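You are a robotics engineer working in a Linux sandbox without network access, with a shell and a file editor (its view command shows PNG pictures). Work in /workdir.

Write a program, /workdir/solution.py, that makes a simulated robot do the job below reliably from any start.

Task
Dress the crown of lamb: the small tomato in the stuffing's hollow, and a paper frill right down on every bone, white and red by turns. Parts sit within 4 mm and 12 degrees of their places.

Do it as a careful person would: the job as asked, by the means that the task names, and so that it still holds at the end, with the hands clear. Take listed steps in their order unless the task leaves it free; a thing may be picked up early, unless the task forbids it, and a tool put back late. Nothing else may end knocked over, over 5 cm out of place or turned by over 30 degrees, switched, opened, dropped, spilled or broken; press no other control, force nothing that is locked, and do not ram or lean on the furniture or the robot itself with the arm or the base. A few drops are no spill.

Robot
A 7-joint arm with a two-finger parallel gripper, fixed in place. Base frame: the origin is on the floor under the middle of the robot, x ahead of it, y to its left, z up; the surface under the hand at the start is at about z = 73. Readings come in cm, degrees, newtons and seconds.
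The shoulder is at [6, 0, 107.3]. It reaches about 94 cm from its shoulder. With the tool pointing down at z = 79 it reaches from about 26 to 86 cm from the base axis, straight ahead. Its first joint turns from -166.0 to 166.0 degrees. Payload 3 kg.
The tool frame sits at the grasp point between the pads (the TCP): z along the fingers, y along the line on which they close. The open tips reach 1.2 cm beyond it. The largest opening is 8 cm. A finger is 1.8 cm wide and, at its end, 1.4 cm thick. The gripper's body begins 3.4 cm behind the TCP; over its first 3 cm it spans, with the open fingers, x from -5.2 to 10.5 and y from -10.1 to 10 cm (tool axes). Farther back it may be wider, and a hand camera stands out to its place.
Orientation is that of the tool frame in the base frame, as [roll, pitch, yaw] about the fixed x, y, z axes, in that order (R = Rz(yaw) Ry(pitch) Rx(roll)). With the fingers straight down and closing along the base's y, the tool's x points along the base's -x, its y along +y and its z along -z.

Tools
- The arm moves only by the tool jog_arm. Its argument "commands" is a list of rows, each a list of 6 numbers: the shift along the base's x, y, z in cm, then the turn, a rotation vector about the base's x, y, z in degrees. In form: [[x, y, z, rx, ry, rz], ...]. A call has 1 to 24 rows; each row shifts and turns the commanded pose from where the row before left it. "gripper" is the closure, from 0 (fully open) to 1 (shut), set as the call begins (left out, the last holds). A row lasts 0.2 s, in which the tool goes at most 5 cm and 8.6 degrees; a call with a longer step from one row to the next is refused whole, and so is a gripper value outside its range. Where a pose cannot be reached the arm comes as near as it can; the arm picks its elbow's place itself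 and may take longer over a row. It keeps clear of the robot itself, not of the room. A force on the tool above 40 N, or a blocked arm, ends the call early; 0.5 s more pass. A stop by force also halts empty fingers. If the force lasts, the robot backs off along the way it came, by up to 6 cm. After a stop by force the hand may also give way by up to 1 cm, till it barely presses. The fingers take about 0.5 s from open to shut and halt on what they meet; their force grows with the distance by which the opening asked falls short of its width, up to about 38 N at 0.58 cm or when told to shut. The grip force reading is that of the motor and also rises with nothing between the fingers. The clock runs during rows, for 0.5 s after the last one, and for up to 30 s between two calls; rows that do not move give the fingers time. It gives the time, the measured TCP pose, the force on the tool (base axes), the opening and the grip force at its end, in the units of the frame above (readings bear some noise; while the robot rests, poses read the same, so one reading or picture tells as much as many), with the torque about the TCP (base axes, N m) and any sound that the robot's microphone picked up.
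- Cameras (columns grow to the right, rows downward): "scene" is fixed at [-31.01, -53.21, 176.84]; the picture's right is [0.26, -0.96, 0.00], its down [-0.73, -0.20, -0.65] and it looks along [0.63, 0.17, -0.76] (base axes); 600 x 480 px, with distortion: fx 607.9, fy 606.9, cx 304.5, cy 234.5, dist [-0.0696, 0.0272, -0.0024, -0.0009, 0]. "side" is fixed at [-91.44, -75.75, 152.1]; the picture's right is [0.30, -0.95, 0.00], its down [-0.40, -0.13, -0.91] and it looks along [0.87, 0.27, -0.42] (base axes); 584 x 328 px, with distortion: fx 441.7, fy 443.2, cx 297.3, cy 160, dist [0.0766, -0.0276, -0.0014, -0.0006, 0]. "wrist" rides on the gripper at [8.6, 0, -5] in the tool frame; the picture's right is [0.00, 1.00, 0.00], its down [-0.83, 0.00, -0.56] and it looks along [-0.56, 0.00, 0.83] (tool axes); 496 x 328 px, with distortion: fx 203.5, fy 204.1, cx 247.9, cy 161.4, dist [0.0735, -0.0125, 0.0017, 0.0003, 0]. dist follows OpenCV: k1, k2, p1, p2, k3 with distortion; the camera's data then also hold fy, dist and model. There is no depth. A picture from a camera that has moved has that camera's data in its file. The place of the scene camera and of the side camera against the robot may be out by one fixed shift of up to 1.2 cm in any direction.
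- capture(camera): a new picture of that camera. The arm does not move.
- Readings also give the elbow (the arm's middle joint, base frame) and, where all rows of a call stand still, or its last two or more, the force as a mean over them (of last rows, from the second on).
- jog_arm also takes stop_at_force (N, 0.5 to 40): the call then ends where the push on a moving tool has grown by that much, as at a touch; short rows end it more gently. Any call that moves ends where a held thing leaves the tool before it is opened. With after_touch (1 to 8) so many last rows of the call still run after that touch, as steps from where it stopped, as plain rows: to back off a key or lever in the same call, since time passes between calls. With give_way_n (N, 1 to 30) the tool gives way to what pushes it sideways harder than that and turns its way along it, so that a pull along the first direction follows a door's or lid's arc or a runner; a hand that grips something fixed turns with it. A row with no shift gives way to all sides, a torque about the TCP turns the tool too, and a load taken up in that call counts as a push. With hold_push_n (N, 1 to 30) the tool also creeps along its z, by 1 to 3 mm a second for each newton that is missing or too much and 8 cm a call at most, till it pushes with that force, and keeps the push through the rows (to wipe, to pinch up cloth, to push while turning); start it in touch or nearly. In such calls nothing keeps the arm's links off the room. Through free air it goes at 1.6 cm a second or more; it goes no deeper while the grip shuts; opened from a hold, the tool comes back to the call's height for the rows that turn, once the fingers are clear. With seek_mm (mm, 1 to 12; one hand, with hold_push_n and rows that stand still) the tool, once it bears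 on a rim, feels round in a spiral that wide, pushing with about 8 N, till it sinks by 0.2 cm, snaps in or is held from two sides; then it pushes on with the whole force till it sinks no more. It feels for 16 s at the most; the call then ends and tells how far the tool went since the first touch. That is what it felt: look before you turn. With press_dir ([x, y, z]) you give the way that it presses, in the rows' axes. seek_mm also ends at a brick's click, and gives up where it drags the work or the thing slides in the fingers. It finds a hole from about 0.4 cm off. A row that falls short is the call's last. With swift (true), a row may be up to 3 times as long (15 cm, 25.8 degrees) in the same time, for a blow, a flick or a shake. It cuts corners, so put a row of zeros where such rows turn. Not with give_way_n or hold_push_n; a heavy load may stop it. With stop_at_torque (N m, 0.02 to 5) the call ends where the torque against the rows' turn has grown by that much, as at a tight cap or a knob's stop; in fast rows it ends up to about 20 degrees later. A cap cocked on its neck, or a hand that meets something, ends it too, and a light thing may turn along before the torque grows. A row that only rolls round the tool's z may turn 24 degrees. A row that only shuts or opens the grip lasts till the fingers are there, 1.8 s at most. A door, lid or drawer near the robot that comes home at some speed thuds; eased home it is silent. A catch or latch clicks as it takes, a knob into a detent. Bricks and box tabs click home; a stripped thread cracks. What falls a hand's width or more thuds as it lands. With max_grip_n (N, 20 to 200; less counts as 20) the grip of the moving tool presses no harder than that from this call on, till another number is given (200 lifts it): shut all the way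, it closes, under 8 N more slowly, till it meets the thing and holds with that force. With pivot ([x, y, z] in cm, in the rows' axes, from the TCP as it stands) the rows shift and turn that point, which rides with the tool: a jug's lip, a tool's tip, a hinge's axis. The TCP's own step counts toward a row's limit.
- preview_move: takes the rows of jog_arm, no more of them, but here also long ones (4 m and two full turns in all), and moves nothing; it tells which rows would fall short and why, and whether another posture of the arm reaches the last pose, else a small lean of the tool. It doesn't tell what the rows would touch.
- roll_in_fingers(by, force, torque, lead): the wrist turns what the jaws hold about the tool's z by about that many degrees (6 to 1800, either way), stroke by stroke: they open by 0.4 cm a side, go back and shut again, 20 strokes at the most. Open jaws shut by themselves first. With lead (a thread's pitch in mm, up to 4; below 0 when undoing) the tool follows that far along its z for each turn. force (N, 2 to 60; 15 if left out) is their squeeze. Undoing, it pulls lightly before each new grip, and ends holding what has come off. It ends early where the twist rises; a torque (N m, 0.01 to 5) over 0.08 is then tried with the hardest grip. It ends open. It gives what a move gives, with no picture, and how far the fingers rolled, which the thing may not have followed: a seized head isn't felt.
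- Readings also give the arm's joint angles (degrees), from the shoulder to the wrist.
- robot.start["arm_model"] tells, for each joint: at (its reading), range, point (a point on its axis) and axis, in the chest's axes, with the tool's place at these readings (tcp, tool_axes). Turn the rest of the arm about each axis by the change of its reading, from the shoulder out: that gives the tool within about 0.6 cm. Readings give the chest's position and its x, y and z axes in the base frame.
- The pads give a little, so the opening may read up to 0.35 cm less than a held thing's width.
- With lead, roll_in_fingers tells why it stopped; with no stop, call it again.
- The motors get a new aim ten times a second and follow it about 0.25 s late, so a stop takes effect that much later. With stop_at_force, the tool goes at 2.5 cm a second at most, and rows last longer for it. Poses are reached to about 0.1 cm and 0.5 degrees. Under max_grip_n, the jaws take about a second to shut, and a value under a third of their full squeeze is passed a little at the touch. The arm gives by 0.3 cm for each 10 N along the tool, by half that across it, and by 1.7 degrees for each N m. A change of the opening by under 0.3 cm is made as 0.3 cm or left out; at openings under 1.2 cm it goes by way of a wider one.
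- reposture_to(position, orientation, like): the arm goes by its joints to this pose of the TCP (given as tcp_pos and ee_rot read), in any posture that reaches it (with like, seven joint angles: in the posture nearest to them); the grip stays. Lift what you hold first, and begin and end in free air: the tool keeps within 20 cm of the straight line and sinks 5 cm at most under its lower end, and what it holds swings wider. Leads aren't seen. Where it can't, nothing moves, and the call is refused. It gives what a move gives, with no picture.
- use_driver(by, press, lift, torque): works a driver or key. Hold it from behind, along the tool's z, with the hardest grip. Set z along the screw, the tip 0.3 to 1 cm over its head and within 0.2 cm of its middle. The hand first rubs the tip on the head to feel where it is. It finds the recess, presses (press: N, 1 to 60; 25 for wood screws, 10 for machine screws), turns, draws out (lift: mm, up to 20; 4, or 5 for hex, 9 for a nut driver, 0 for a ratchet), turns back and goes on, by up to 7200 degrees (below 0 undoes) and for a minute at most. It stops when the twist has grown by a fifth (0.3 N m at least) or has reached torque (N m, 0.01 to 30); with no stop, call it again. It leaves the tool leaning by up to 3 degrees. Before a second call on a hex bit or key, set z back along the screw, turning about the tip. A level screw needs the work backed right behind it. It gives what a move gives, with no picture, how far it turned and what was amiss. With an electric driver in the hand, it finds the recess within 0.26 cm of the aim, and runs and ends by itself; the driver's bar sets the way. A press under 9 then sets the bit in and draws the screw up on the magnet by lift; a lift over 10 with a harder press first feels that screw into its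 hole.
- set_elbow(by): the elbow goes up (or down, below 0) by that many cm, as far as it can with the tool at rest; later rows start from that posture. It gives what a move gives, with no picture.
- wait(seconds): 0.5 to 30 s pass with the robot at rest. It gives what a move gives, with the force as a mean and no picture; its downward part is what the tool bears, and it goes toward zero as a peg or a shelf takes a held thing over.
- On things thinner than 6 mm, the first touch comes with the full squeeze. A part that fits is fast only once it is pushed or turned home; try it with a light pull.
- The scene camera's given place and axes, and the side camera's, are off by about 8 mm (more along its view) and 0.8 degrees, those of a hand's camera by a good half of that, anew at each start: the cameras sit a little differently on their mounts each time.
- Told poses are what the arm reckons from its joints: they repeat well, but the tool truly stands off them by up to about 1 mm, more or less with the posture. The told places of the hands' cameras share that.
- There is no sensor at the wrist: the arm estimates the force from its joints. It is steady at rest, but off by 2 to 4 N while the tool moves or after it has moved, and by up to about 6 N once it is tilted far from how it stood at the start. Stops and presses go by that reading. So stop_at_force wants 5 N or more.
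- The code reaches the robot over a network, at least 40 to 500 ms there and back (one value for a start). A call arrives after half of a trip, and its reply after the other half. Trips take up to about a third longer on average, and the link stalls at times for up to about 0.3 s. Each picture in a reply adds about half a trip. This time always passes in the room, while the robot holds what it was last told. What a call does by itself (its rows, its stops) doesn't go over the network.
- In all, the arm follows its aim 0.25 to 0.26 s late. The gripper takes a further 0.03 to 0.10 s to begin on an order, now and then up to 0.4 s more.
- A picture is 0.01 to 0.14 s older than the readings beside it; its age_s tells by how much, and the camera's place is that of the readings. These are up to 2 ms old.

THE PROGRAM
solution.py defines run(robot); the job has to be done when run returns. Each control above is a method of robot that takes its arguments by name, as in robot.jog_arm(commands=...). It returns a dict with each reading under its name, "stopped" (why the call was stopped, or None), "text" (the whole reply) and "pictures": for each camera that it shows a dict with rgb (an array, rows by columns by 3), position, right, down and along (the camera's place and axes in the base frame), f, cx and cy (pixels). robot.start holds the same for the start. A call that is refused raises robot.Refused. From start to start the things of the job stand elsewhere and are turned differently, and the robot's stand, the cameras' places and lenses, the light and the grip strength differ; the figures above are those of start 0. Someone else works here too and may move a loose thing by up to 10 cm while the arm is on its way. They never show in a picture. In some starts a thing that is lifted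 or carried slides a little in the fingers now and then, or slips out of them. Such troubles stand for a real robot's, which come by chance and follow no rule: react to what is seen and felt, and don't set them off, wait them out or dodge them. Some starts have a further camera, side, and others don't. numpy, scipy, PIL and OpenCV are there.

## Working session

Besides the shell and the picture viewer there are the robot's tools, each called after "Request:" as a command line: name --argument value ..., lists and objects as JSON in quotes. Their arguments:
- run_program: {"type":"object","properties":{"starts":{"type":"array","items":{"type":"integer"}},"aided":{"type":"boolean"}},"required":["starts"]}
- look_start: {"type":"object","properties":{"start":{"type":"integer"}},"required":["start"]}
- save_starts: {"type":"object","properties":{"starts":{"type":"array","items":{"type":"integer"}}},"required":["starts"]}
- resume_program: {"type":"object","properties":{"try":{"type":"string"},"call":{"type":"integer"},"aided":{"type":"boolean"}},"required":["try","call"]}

Start 0 reads:
t: 0.0
tcp_pos: [48.25, -4.72, 103.96]
ee_rot: [180.0, 0.0, -180.0]
ft_force: [0.0, 0.0, 0.0]
ft_torque: [0.0, 0.0, 0.0]
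finger_gap: 8.0
grasp_force: 0.1
joint angles: [-5.1, -19.0, -1.2, 143.9, -0.5, 55.1, -5.9]
elbow: [3.5, 0.09, 139.9]
chest position: [-0.02, -0.0, 107.33]
chest axes: [[1.0, 0.0, 0.0], [0.0, 1.0, 0.0], [0.0, 0.0, 1.0]]
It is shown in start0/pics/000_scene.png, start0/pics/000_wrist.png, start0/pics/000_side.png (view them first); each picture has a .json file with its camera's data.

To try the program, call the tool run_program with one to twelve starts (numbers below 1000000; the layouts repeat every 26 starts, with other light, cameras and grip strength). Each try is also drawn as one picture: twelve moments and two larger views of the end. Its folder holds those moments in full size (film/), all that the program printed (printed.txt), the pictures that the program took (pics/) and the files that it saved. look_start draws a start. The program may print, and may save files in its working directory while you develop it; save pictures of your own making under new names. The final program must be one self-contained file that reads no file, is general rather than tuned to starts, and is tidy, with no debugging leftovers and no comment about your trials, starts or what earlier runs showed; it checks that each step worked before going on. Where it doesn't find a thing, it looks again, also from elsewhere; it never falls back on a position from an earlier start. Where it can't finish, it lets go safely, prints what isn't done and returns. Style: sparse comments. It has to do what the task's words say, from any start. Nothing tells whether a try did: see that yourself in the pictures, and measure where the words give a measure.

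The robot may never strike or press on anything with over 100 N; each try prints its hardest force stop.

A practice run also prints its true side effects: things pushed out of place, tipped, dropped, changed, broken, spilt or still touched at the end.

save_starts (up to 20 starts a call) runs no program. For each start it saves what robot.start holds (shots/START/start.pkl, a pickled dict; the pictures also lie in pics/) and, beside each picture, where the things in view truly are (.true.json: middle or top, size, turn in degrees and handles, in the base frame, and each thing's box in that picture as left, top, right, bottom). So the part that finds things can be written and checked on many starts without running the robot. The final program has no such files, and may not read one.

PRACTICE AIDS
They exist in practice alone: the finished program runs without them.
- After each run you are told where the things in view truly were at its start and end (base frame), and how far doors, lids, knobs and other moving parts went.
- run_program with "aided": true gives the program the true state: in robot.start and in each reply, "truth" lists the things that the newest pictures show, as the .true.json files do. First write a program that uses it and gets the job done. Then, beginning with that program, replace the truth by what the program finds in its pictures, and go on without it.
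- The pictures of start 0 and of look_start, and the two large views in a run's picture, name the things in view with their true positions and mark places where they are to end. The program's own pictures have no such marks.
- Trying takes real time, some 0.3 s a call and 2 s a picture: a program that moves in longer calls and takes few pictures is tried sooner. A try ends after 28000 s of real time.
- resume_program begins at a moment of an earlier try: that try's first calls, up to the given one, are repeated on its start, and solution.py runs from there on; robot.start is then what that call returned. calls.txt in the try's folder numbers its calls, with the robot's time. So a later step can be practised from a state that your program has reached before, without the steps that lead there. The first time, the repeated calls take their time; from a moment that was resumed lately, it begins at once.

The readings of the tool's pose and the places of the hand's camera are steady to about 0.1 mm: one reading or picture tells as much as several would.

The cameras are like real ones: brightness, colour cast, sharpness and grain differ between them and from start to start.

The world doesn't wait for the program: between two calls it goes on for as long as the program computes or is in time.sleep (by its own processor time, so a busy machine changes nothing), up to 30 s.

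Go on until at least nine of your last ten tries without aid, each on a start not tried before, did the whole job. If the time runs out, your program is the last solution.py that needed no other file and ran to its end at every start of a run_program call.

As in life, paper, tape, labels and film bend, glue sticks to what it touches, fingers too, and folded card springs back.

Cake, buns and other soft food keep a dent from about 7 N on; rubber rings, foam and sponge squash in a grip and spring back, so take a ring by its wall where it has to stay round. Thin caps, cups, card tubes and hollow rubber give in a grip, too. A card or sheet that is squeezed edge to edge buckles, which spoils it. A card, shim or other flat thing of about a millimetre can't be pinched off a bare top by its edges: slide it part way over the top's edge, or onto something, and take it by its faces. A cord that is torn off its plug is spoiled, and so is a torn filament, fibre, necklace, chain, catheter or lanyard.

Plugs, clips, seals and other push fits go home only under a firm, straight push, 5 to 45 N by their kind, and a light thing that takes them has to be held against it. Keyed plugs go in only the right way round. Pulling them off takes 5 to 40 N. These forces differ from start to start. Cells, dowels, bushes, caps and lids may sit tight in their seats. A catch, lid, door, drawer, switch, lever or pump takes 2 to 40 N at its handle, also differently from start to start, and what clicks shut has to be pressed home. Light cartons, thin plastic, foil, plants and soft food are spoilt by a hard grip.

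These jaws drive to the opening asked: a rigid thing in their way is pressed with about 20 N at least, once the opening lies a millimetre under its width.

```bash
cd /workdir; ls -laR . | head -50; cat start0/pics/*.json; nproc; free -g; python3 -c "import cv2, numpy, scipy; print(cv2.__version__, numpy.__version__, scipy.__version__)"
```

```text
.:
total 16
drwxr-xr-x  4 agent agent 4096 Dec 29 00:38 .
drwxr-xr-x 22 root  root  4096 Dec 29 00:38 ..
drwxr-xr-x  2 agent agent 4096 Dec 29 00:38 pics
drwxr-xr-x  3 agent agent 4096 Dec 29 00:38 start0

./pics:
total 8
drwxr-xr-x 2 agent agent 4096 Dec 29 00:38 .
drwxr-xr-x 4 agent agent 4096 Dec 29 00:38 ..

./start0:
total 12
drwxr-xr-x 3 agent agent 4096 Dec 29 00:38 .
drwxr-xr-x 4 agent agent 4096 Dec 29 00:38 ..
drwxr-xr-x 2 agent agent 4096 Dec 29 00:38 pics

./start0/pics:
total 1000
drwxr-xr-x 2 agent agent   4096 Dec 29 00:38 .
drwxr-xr-x 3 agent agent   4096 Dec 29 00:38 ..
-rw-r--r-- 1 agent agent    277 Jan  1  1970 000_scene.json
-rw-r--r-- 1 agent agent 452727 Jan  1  1970 000_scene.png
-rw-r--r-- 1 agent agent    277 Jan  1  1970 000_side.json
-rw-r--r-- 1 agent agent 286451 Jan  1  1970 000_side.png
-rw-r--r-- 1 agent agent    269 Jan  1  1970 000_wrist.json
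-rw-r--r-- 1 agent agent 258065 Jan  1  1970 000_wrist.png
{"position": [-31.01, -53.21, 176.84], "right": [0.2629, -0.9648, 0.0], "down": [-0.7329, -0.1997, -0.6504], "along": [0.6275, 0.171, -0.7596], "f": 607.9, "cx": 304.5, "cy": 234.5, "fy": 606.9, "dist": [-0.0696, 0.0272, -0.0024, -0.0009, 0], "model": "radial", "age_s": 0.075}{"position": [-91.44, -75.75, 152.1], "right": [0.2984, -0.9544, 0.0], "down": [-0.4001, -0.1251, -0.9079], "along": [0.8665, 0.2709, -0.4192], "f": 441.7, "cx": 297.3, "cy": 160.0, "fy": 443.2, "dist": [0.0766, -0.0276, -0.0014, -0.0006, 0], "model": "radial", "age_s": 0.102}{"position": [39.77, -4.73, 109.06], "right": [0.0005, 1.0, -0.0017], "down": [0.827, 0.0005, 0.5622], "along": [0.5622, -0.0017, -0.827], "f": 203.5, "cx": 247.9, "cy": 161.4, "fy": 204.1, "dist": [0.0735, -0.0125, 0.0017, 0.0003, 0], "model": "radial", "age_s": 0.05}2
               total        used        free      shared  buff/cache   available
Mem:               3           0           3           0           0           3
Swap:              0           0           0
4.12.0 2.3.5 1.16.1
```

View /workdir/start0/pics/000_scene.png

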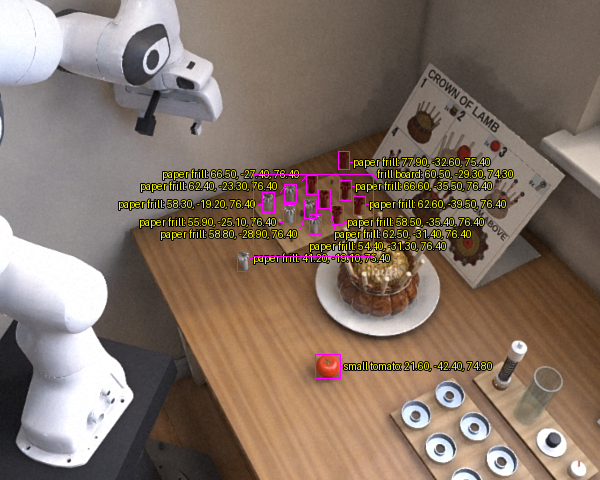

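View /workdir/start0/pics/000_wrist.png

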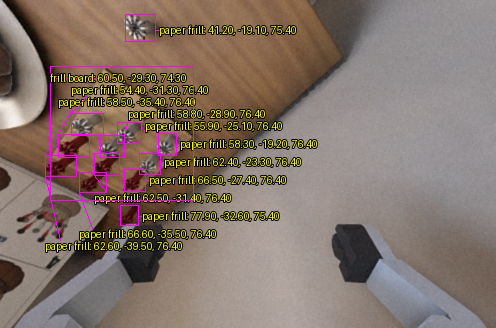

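View /workdir/start0/pics/000_side.png

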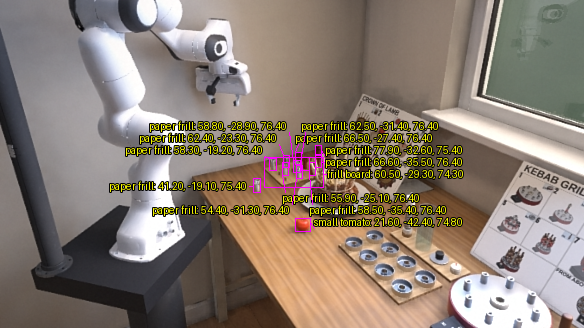

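Request:
save_starts --starts '[0,1,2,3,4,5,6,7,8,9,10,11,12,13,14,15,16,17,18,19]'

```text
shots/0: start.pkl, pics/000_scene.true.json, pics/000_wrist.true.json, pics/000_side.true.json
shots/1: start.pkl, pics/000_scene.true.json, pics/000_wrist.true.json, pics/000_side.true.json
shots/2: start.pkl, pics/000_scene.true.json, pics/000_wrist.true.json, pics/000_side.true.json
shots/3: start.pkl, pics/000_scene.true.json, pics/000_wrist.true.json, pics/000_side.true.json
shots/4: start.pkl, pics/000_scene.true.json, pics/000_wrist.true.json, pics/000_side.true.json
shots/5: start.pkl, pics/000_scene.true.json, pics/000_wrist.true.json, pics/000_side.true.json
shots/6: start.pkl, pics/000_scene.true.json, pics/000_wrist.true.json, pics/000_side.true.json
shots/7: start.pkl, pics/000_scene.true.json, pics/000_wrist.true.json, pics/000_side.true.json
shots/8: start.pkl, pics/000_scene.true.json, pics/000_wrist.true.json, pics/000_side.true.json
shots/9: start.pkl, pics/000_scene.true.json, pics/000_wrist.true.json, pics/000_side.true.json
shots/10: start.pkl, pics/000_scene.true.json, pics/000_wrist.true.json, pics/000_side.true.json
shots/11: start.pkl, pics/000_scene.true.json, pics/000_wrist.true.json, pics/000_side.true.json
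shots/12: start.pkl, pics/000_scene.true.json, pics/000_wrist.true.json, pics/000_side.true.json
shots/13: start.pkl, pics/000_scene.true.json, pics/000_wrist.true.json, pics/000_side.true.json
shots/14: start.pkl, pics/000_scene.true.json, pics/000_wrist.true.json, pics/000_side.true.json
shots/15: start.pkl, pics/000_scene.true.json, pics/000_wrist.true.json, pics/000_side.true.json
shots/16: start.pkl, pics/000_scene.true.json, pics/000_wrist.true.json, pics/000_side.true.json
shots/17: start.pkl, pics/000_scene.true.json, pics/000_wrist.true.json, pics/000_side.true.json
shots/18: start.pkl, pics/000_scene.true.json, pics/000_wrist.true.json, pics/000_side.true.json
shots/19: start.pkl, pics/000_scene.true.json, pics/000_wrist.true.json, pics/000_side.true.json
```

Request:
save_starts --starts '[20,21,22,23,24,25,26,27,28,29,30,31,32,33,34,35,36,37,38,39]'

```text
shots/20: start.pkl, pics/000_scene.true.json, pics/000_wrist.true.json, pics/000_side.true.json
shots/21: start.pkl, pics/000_scene.true.json, pics/000_wrist.true.json, pics/000_side.true.json
shots/22: start.pkl, pics/000_scene.true.json, pics/000_wrist.true.json, pics/000_side.true.json
shots/23: start.pkl, pics/000_scene.true.json, pics/000_wrist.true.json, pics/000_side.true.json
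shots/24: start.pkl, pics/000_scene.true.json, pics/000_wrist.true.json, pics/000_side.true.json
shots/25: start.pkl, pics/000_scene.true.json, pics/000_wrist.true.json, pics/000_side.true.json
shots/26: start.pkl, pics/000_scene.true.json, pics/000_wrist.true.json, pics/000_side.true.json
shots/27: start.pkl, pics/000_scene.true.json, pics/000_wrist.true.json, pics/000_side.true.json
shots/28: start.pkl, pics/000_scene.true.json, pics/000_wrist.true.json, pics/000_side.true.json
shots/29: start.pkl, pics/000_scene.true.json, pics/000_wrist.true.json, pics/000_side.true.json
shots/30: start.pkl, pics/000_scene.true.json, pics/000_wrist.true.json, pics/000_side.true.json
shots/31: start.pkl, pics/000_scene.true.json, pics/000_wrist.true.json, pics/000_side.true.json
shots/32: start.pkl, pics/000_scene.true.json, pics/000_wrist.true.json, pics/000_side.true.json
shots/33: start.pkl, pics/000_scene.true.json, pics/000_wrist.true.json, pics/000_side.true.json
shots/34: start.pkl, pics/000_scene.true.json, pics/000_wrist.true.json, pics/000_side.true.json
shots/35: start.pkl, pics/000_scene.true.json, pics/000_wrist.true.json, pics/000_side.true.json
shots/36: start.pkl, pics/000_scene.true.json, pics/000_wrist.true.json, pics/000_side.true.json
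shots/37: start.pkl, pics/000_scene.true.json, pics/000_wrist.true.json, pics/000_side.true.json
shots/38: start.pkl, pics/000_scene.true.json, pics/000_wrist.true.json, pics/000_side.true.json
shots/39: start.pkl, pics/000_scene.true.json, pics/000_wrist.true.json, pics/000_side.true.json
```

```bash
cd /workdir; ls -R shots/0; cat shots/0/pics/000_scene.true.json; echo; python3 -c "
import pickle
d=pickle.load(open('shots/0/start.pkl','rb'))
for k,v in d.items():
    if k=='pictures':
        for c,p in v.items(): print(c,{a:(b if a!='rgb' else b.shape) for a,b in p.items()})
    else: print(k,':',v)
"
```

```text
shots/0:
pics
start.pkl

shots/0/pics:
000_scene.json
000_scene.png
000_scene.true.json
000_side.json
000_side.png
000_side.true.json
000_wrist.json
000_wrist.png
000_wrist.true.json
{"time_s": 0.0, "things": [{"name": "paper frill", "centre": [58.3, -19.2, 76.4], "size": [2.6, 2.6, 4.8], "yaw": 45.0, "tilt": 0, "foot_top_z": [74.0, 78.8], "box": [262, 192, 274, 212]}, {"name": "paper frill", "centre": [66.5, -27.4, 76.4], "size": [2.6, 2.6, 4.8], "yaw": 45.0, "tilt": 0, "foot_top_z": [74.0, 78.8], "box": [306, 175, 317, 194]}, {"name": "paper frill", "centre": [55.9, -25.1, 76.4], "size": [2.6, 2.6, 4.8], "yaw": -147.0, "tilt": 0, "foot_top_z": [74.0, 78.8], "box": [283, 204, 295, 223]}, {"name": "paper frill", "centre": [62.5, -31.4, 76.4], "size": [2.6, 2.6, 4.8], "yaw": 45.0, "tilt": 0, "foot_top_z": [74.0, 78.8], "box": [318, 189, 330, 208]}, {"name": "paper frill", "centre": [41.2, -19.1, 75.4], "size": [2.6, 2.6, 4.8], "yaw": 36.0, "tilt": 0, "foot_top_z": [73.0, 77.8], "box": [237, 251, 249, 271]}, {"name": "paper frill", "centre": [58.5, -35.4, 76.4], "size": [2.6, 2.6, 4.8], "yaw": 45.0, "tilt": 0, "foot_top_z": [74.0, 78.8], "box": [331, 205, 343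, 224]}, {"name": "paper frill", "centre": [62.4, -23.3, 76.4], "size": [2.6, 2.6, 4.8], "yaw": 45.0, "tilt": 0, "foot_top_z": [74.0, 78.8], "box": [284, 184, 296, 202]}, {"name": "paper frill", "centre": [77.9, -32.6, 75.4], "size": [2.6, 2.6, 4.8], "yaw": 125.0, "tilt": 0, "foot_top_z": [73.0, 77.8], "box": [338, 151, 349, 169]}, {"name": "paper frill", "centre": [58.8, -28.9, 76.4], "size": [2.6, 2.6, 4.8], "yaw": -11.0, "tilt": 0, "foot_top_z": [74.0, 78.8], "box": [304, 199, 316, 218]}, {"name": "paper frill", "centre": [66.6, -35.5, 76.4], "size": [2.6, 2.6, 4.8], "yaw": 45.0, "tilt": 0, "foot_top_z": [74.0, 78.8], "box": [339, 180, 351, 200]}, {"name": "paper frill", "centre": [54.4, -31.3, 76.4], "size": [2.6, 2.6, 4.8], "yaw": 45.0, "tilt": 0, "foot_top_z": [74.0, 78.8], "box": [309, 214, 321, 234]}, {"name": "paper frill", "centre": [62.6, -39.5, 76.4], "size": [2.6, 2.6, 4.8], "yaw": 45.0, "tilt": 0, "foot_top_z": [74.0, 78.8], "box": [353, 196, 365, 215]}, {"name": "small tomato", "centre": [21.6, -42.4, 74.8], "size": [4.6, 4.6, 3.6], "yaw": 56.0, "tilt": 0, "foot_top_z": [73.0, 76.6], "box": [315, 354, 340, 378]}, {"name": "frill board", "centre": [60.5, -29.3, 74.3], "size": [16.5, 23.0, 2.6], "yaw": -135.0, "tilt": 0, "foot_top_z": [73.0, 75.6], "box": [253, 174, 373, 256]}]}
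stopped : None
text : t: 0.0
tcp_pos: [48.25, -4.72, 103.96]
ee_rot: [180.0, 0.0, -180.0]
ft_force: [0.0, 0.0, 0.0]
ft_torque: [0.0, 0.0, 0.0]
finger_gap: 8.0
grasp_force: 0.1
joint angles: [-5.1, -19.0, -1.2, 143.9, -0.5, 55.1, -5.9]
elbow: [3.5, 0.09, 139.9]
chest position: [-0.02, -0.0, 107.33]
chest axes: [[1.0, 0.0, 0.0], [0.0, 1.0, 0.0], [0.0, 0.0, 1.0]]
t : 0.0
tcp_pos : [48.25, -4.72, 103.96]
ee_rot : [180.0, 0.0, -180.0]
ft_force : [0.0, 0.0, 0.0]
ft_torque : [0.0, 0.0, 0.0]
finger_gap : 8.0
grasp_force : 0.1
joint angles : [-5.1, -19.0, -1.2, 143.9, -0.5, 55.1, -5.9]
elbow : [3.5, 0.09, 139.9]
chest position : [-0.02, -0.0, 107.33]
chest axes : [[1.0, 0.0, 0.0], [0.0, 1.0, 0.0], [0.0, 0.0, 1.0]]
scene {'position': array([-31.01, -53.21, 176.84]), 'right': array([ 0.2629, -0.9648,  0.    ]), 'down': array([-0.7329, -0.1997, -0.6504]), 'along': array([ 0.6275,  0.171 , -0.7596]), 'f': 607.9, 'cx': 304.5, 'cy': 234.5, 'fy': 606.9, 'dist': array([-0.0696,  0.0272, -0.0024, -0.0009,  0.    ]), 'model': 'radial', 'age_s': 0.075, 'rgb': (480, 600, 3)}
wrist {'position': array([ 39.77,  -4.73, 109.06]), 'right': array([ 5.0e-04,  1.0e+00, -1.7e-03]), 'down': array([8.270e-01, 5.000e-04, 5.622e-01]), 'along': array([ 0.5622, -0.0017, -0.827 ]), 'f': 203.5, 'cx': 247.9, 'cy': 161.4, 'fy': 204.1, 'dist': array([ 0.0735, -0.0125,  0.0017,  0.0003,  0.    ]), 'model': 'radial', 'age_s': 0.05, 'rgb': (328, 496, 3)}
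side {'position': array([-91.44, -75.75, 152.1 ]), 'right': array([ 0.2984, -0.9544,  0.    ]), 'down': array([-0.4001, -0.1251, -0.9079]), 'along': array([ 0.8665,  0.2709, -0.4192]), 'f': 441.7, 'cx': 297.3, 'cy': 160.0, 'fy': 443.2, 'dist': array([ 0.0766, -0.0276, -0.0014, -0.0006,  0.    ]), 'model': 'radial', 'age_s': 0.102, 'rgb': (328, 584, 3)}
arm_model : {'at': [-5.14, -19.0, -1.2, 143.9, -0.53, 55.13, -5.92], 'range': [[-164.0, 164.0], [-99.0, 99.0], [-164.0, 164.0], [6.0, 174.0], [-164.0, 164.0], [-33.0, 179.0], [-209.0, 119.0]], 'point': [[6.0, 0.0, 0.0], [6.0, 0.0, 0.0], [-4.25, 0.92, 29.88], [3.51, 0.05, 32.56], [39.51, -3.8, 17.36], [39.51, -3.8, 17.36], [48.26, -4.72, 6.65]], 'axis': [[0.0, 0.0, 1.0], [0.0895, 0.996, 0.0], [-0.3243, 0.0291, 0.9455], [0.1092, 0.994, 0.0068], [0.8157, -0.0857, -0.5722], [0.1039, 0.9946, -0.0007], [-0.0007, -0.0007, -1.0]], 'slides': [False, False, False, False, False, False, False], 'tcp': [48.25, -4.73, -3.35], 'tool_axes': [[-1.0, 0.0008, 0.0007], [0.0008, 1.0, -0.0007], [-0.0007, -0.0007, -1.0]]}
```

```bash
cd /workdir; mkdir -p v; python3 -c "
import pickle,cv2,numpy as np
d=pickle.load(open('shots/0/start.pkl','rb'))
im=d['pictures']['scene']['rgb'][:,:,::-1]
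cv2.imwrite('v/a.png',cv2.resize(im[50:400,220:600],None,fx=3.5,fy=3.5,interpolation=cv2.INTER_CUBIC))
ims=[]
for s in range(26):
    d=pickle.load(open(f'shots/{s}/start.pkl','rb'))
    im=d['pictures']['scene']['rgb'][:,:,::-1].copy()
    print(s,im.shape,list(d['pictures']),d['tcp_pos'],d['ee_rot'],d['pictures']['scene']['position'],d['pictures']['wrist']['rgb'].shape,d['pictures']['wrist']['f'],d['chest position'])
    im=cv2.resize(im,(600,480))
    cv2.putText(im,str(s),(5,25),0,1,(0,255,0),2)
    ims.append(im)
for k in range(0,24,6):
    cv2.imwrite(f'v/m{k}.png',np.vstack([np.hstack(ims[k:k+3]),np.hstack(ims[k+3:k+6])]))
"
```

```text
0 (480, 600, 3) ['scene', 'wrist', 'side'] [48.25, -4.72, 103.96] [180.0, 0.0, -180.0] [-31.01 -53.21 176.84] (328, 496, 3) 203.5 [-0.02, -0.0, 107.33]
1 (480, 600, 3) ['scene', 'wrist', 'side'] [26.52, 44.57, 105.85] [179.9, 0.0, 180.0] [ 52.88 -24.04 135.3 ] (328, 496, 3) 203.5 [-0.0, 0.02, 107.29]
2 (480, 600, 3) ['scene', 'wrist', 'side'] [43.95, 8.48, 103.61] [-180.0, 0.0, 180.0] [ 74.55  -0.64 154.14] (328, 496, 3) 203.5 [-0.01, 0.0, 107.31]
3 (480, 600, 3) ['scene', 'wrist', 'side'] [0.59, 33.57, 102.46] [180.0, 0.0, -179.9] [ 58.86 -52.77 164.57] (328, 496, 3) 203.5 [-0.03, -0.0, 107.31]
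4 (480, 600, 3) ['scene', 'wrist', 'side'] [16.41, 42.85, 109.98] [179.9, -0.1, 179.9] [ 46.99 -28.73 167.82] (328, 496, 3) 203.5 [-0.02, 0.01, 107.3]
5 (480, 600, 3) ['scene', 'wrist', 'side'] [35.58, 22.63, 109.99] [-180.0, 0.0, -180.0] [ 93.85 -72.78 180.8 ] (328, 496, 3) 203.5 [0.0, -0.0, 107.32]
6 (480, 600, 3) ['scene', 'wrist', 'side'] [48.08, -23.35, 105.13] [179.9, -0.1, -180.0] [102.62 -23.98 147.08] (328, 496, 3) 203.5 [-0.01, -0.0, 107.29]
7 (480, 600, 3) ['scene', 'wrist', 'side'] [32.7, 35.84, 110.34] [180.0, 0.0, -180.0] [ 27.76 -41.39 143.18] (328, 496, 3) 203.5 [0.01, 0.0, 107.31]
8 (480, 600, 3) ['scene', 'wrist', 'side'] [39.75, 27.87, 102.66] [179.9, 0.0, 180.0] [ 30.8  -51.09 166.06] (328, 496, 3) 203.5 [-0.02, 0.0, 107.3]
9 (480, 600, 3) ['scene', 'wrist', 'side'] [38.54, 5.97, 110.31] [-180.0, 0.0, -179.9] [ 35.64 -55.95 137.68] (328, 496, 3) 203.5 [-0.0, -0.0, 107.31]
10 (480, 600, 3) ['scene', 'wrist', 'side'] [-6.91, 40.65, 101.85] [-180.0, 0.0, 180.0] [ 66.3  -54.24 217.01] (328, 496, 3) 203.5 [0.01, -0.01, 107.31]
11 (480, 600, 3) ['scene', 'wrist', 'side'] [21.01, 26.19, 102.66] [-180.0, 0.0, 180.0] [-23.39 -63.08 153.05] (328, 496, 3) 203.5 [-0.02, -0.01, 107.3]
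12 (480, 600, 3) ['scene', 'wrist', 'side'] [46.62, 13.3, 104.29] [-179.9, -0.1, 179.9] [ 17.64 -66.92 166.21] (328, 496, 3) 203.5 [-0.01, -0.02, 107.3]
13 (480, 600, 3) ['scene', 'wrist', 'side'] [30.1, 35.83, 106.3] [-180.0, 0.0, 180.0] [ 23.65 -22.85 155.43] (328, 496, 3) 203.5 [-0.01, 0.01, 107.31]
14 (480, 600, 3) ['scene', 'wrist', 'side'] [46.23, 22.76, 110.15] [-180.0, 0.0, -180.0] [ 29.51 -39.26 147.19] (328, 496, 3) 203.5 [0.0, 0.0, 107.3]
15 (480, 600, 3) ['scene', 'wrist', 'side'] [49.57, -13.1, 101.21] [-180.0, 0.0, 179.9] [ 67.45 -55.63 143.68] (328, 496, 3) 203.5 [0.01, 0.01, 107.29]
16 (480, 600, 3) ['scene', 'wrist', 'side'] [51.28, -10.52, 101.03] [179.9, 0.0, 180.0] [ 79.62 -44.21 157.37] (328, 496, 3) 203.5 [-0.01, -0.0, 107.31]
17 (480, 600, 3) ['scene', 'wrist', 'side'] [26.45, 34.79, 101.79] [-179.9, -0.1, 179.9] [ 58.2  -19.27 143.92] (328, 496, 3) 203.5 [0.01, 0.0, 107.3]
18 (480, 600, 3) ['scene', 'wrist', 'side'] [36.22, -19.24, 105.36] [179.9, 0.0, 179.9] [ 20.48 -80.11 154.14] (328, 496, 3) 203.5 [0.0, 0.01, 107.29]
19 (480, 600, 3) ['scene', 'wrist', 'side'] [16.29, 39.74, 106.89] [180.0, 0.0, 180.0] [ 65.39 -34.73 173.19] (328, 496, 3) 203.5 [0.0, -0.01, 107.28]
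20 (480, 600, 3) ['scene', 'wrist', 'side'] [0.29, 33.59, 102.43] [-180.0, 0.0, -180.0] [ 31.25 -35.09 134.23] (328, 496, 3) 203.5 [0.01, -0.02, 107.29]
21 (480, 600, 3) ['scene', 'wrist', 'side'] [43.62, -21.21, 108.49] [180.0, 0.0, -180.0] [ 59.81 -52.66 152.84] (328, 496, 3) 203.5 [0.0, 0.0, 107.29]
22 (480, 600, 3) ['scene', 'wrist', 'side'] [32.21, 36.26, 111.69] [179.9, 0.0, 180.0] [ 67.27   9.2  152.94] (328, 496, 3) 203.5 [-0.0, 0.01, 107.29]
23 (480, 600, 3) ['scene', 'wrist', 'side'] [44.92, 0.12, 110.75] [180.0, -0.1, 180.0] [ 28.37 -57.92 136.61] (328, 496, 3) 203.5 [-0.01, 0.0, 107.28]
24 (480, 600, 3) ['scene', 'wrist', 'side'] [26.87, 31.03, 107.28] [-179.9, 0.1, 180.0] [ 32.99 -34.12 156.72] (328, 496, 3) 203.5 [0.0, 0.01, 107.29]
25 (480, 600, 3) ['scene', 'wrist', 'side'] [50.37, 19.84, 104.21] [180.0, 0.0, 180.0] [ 24.   -36.53 159.71] (328, 496, 3) 203.5 [-0.01, -0.01, 107.32]
```

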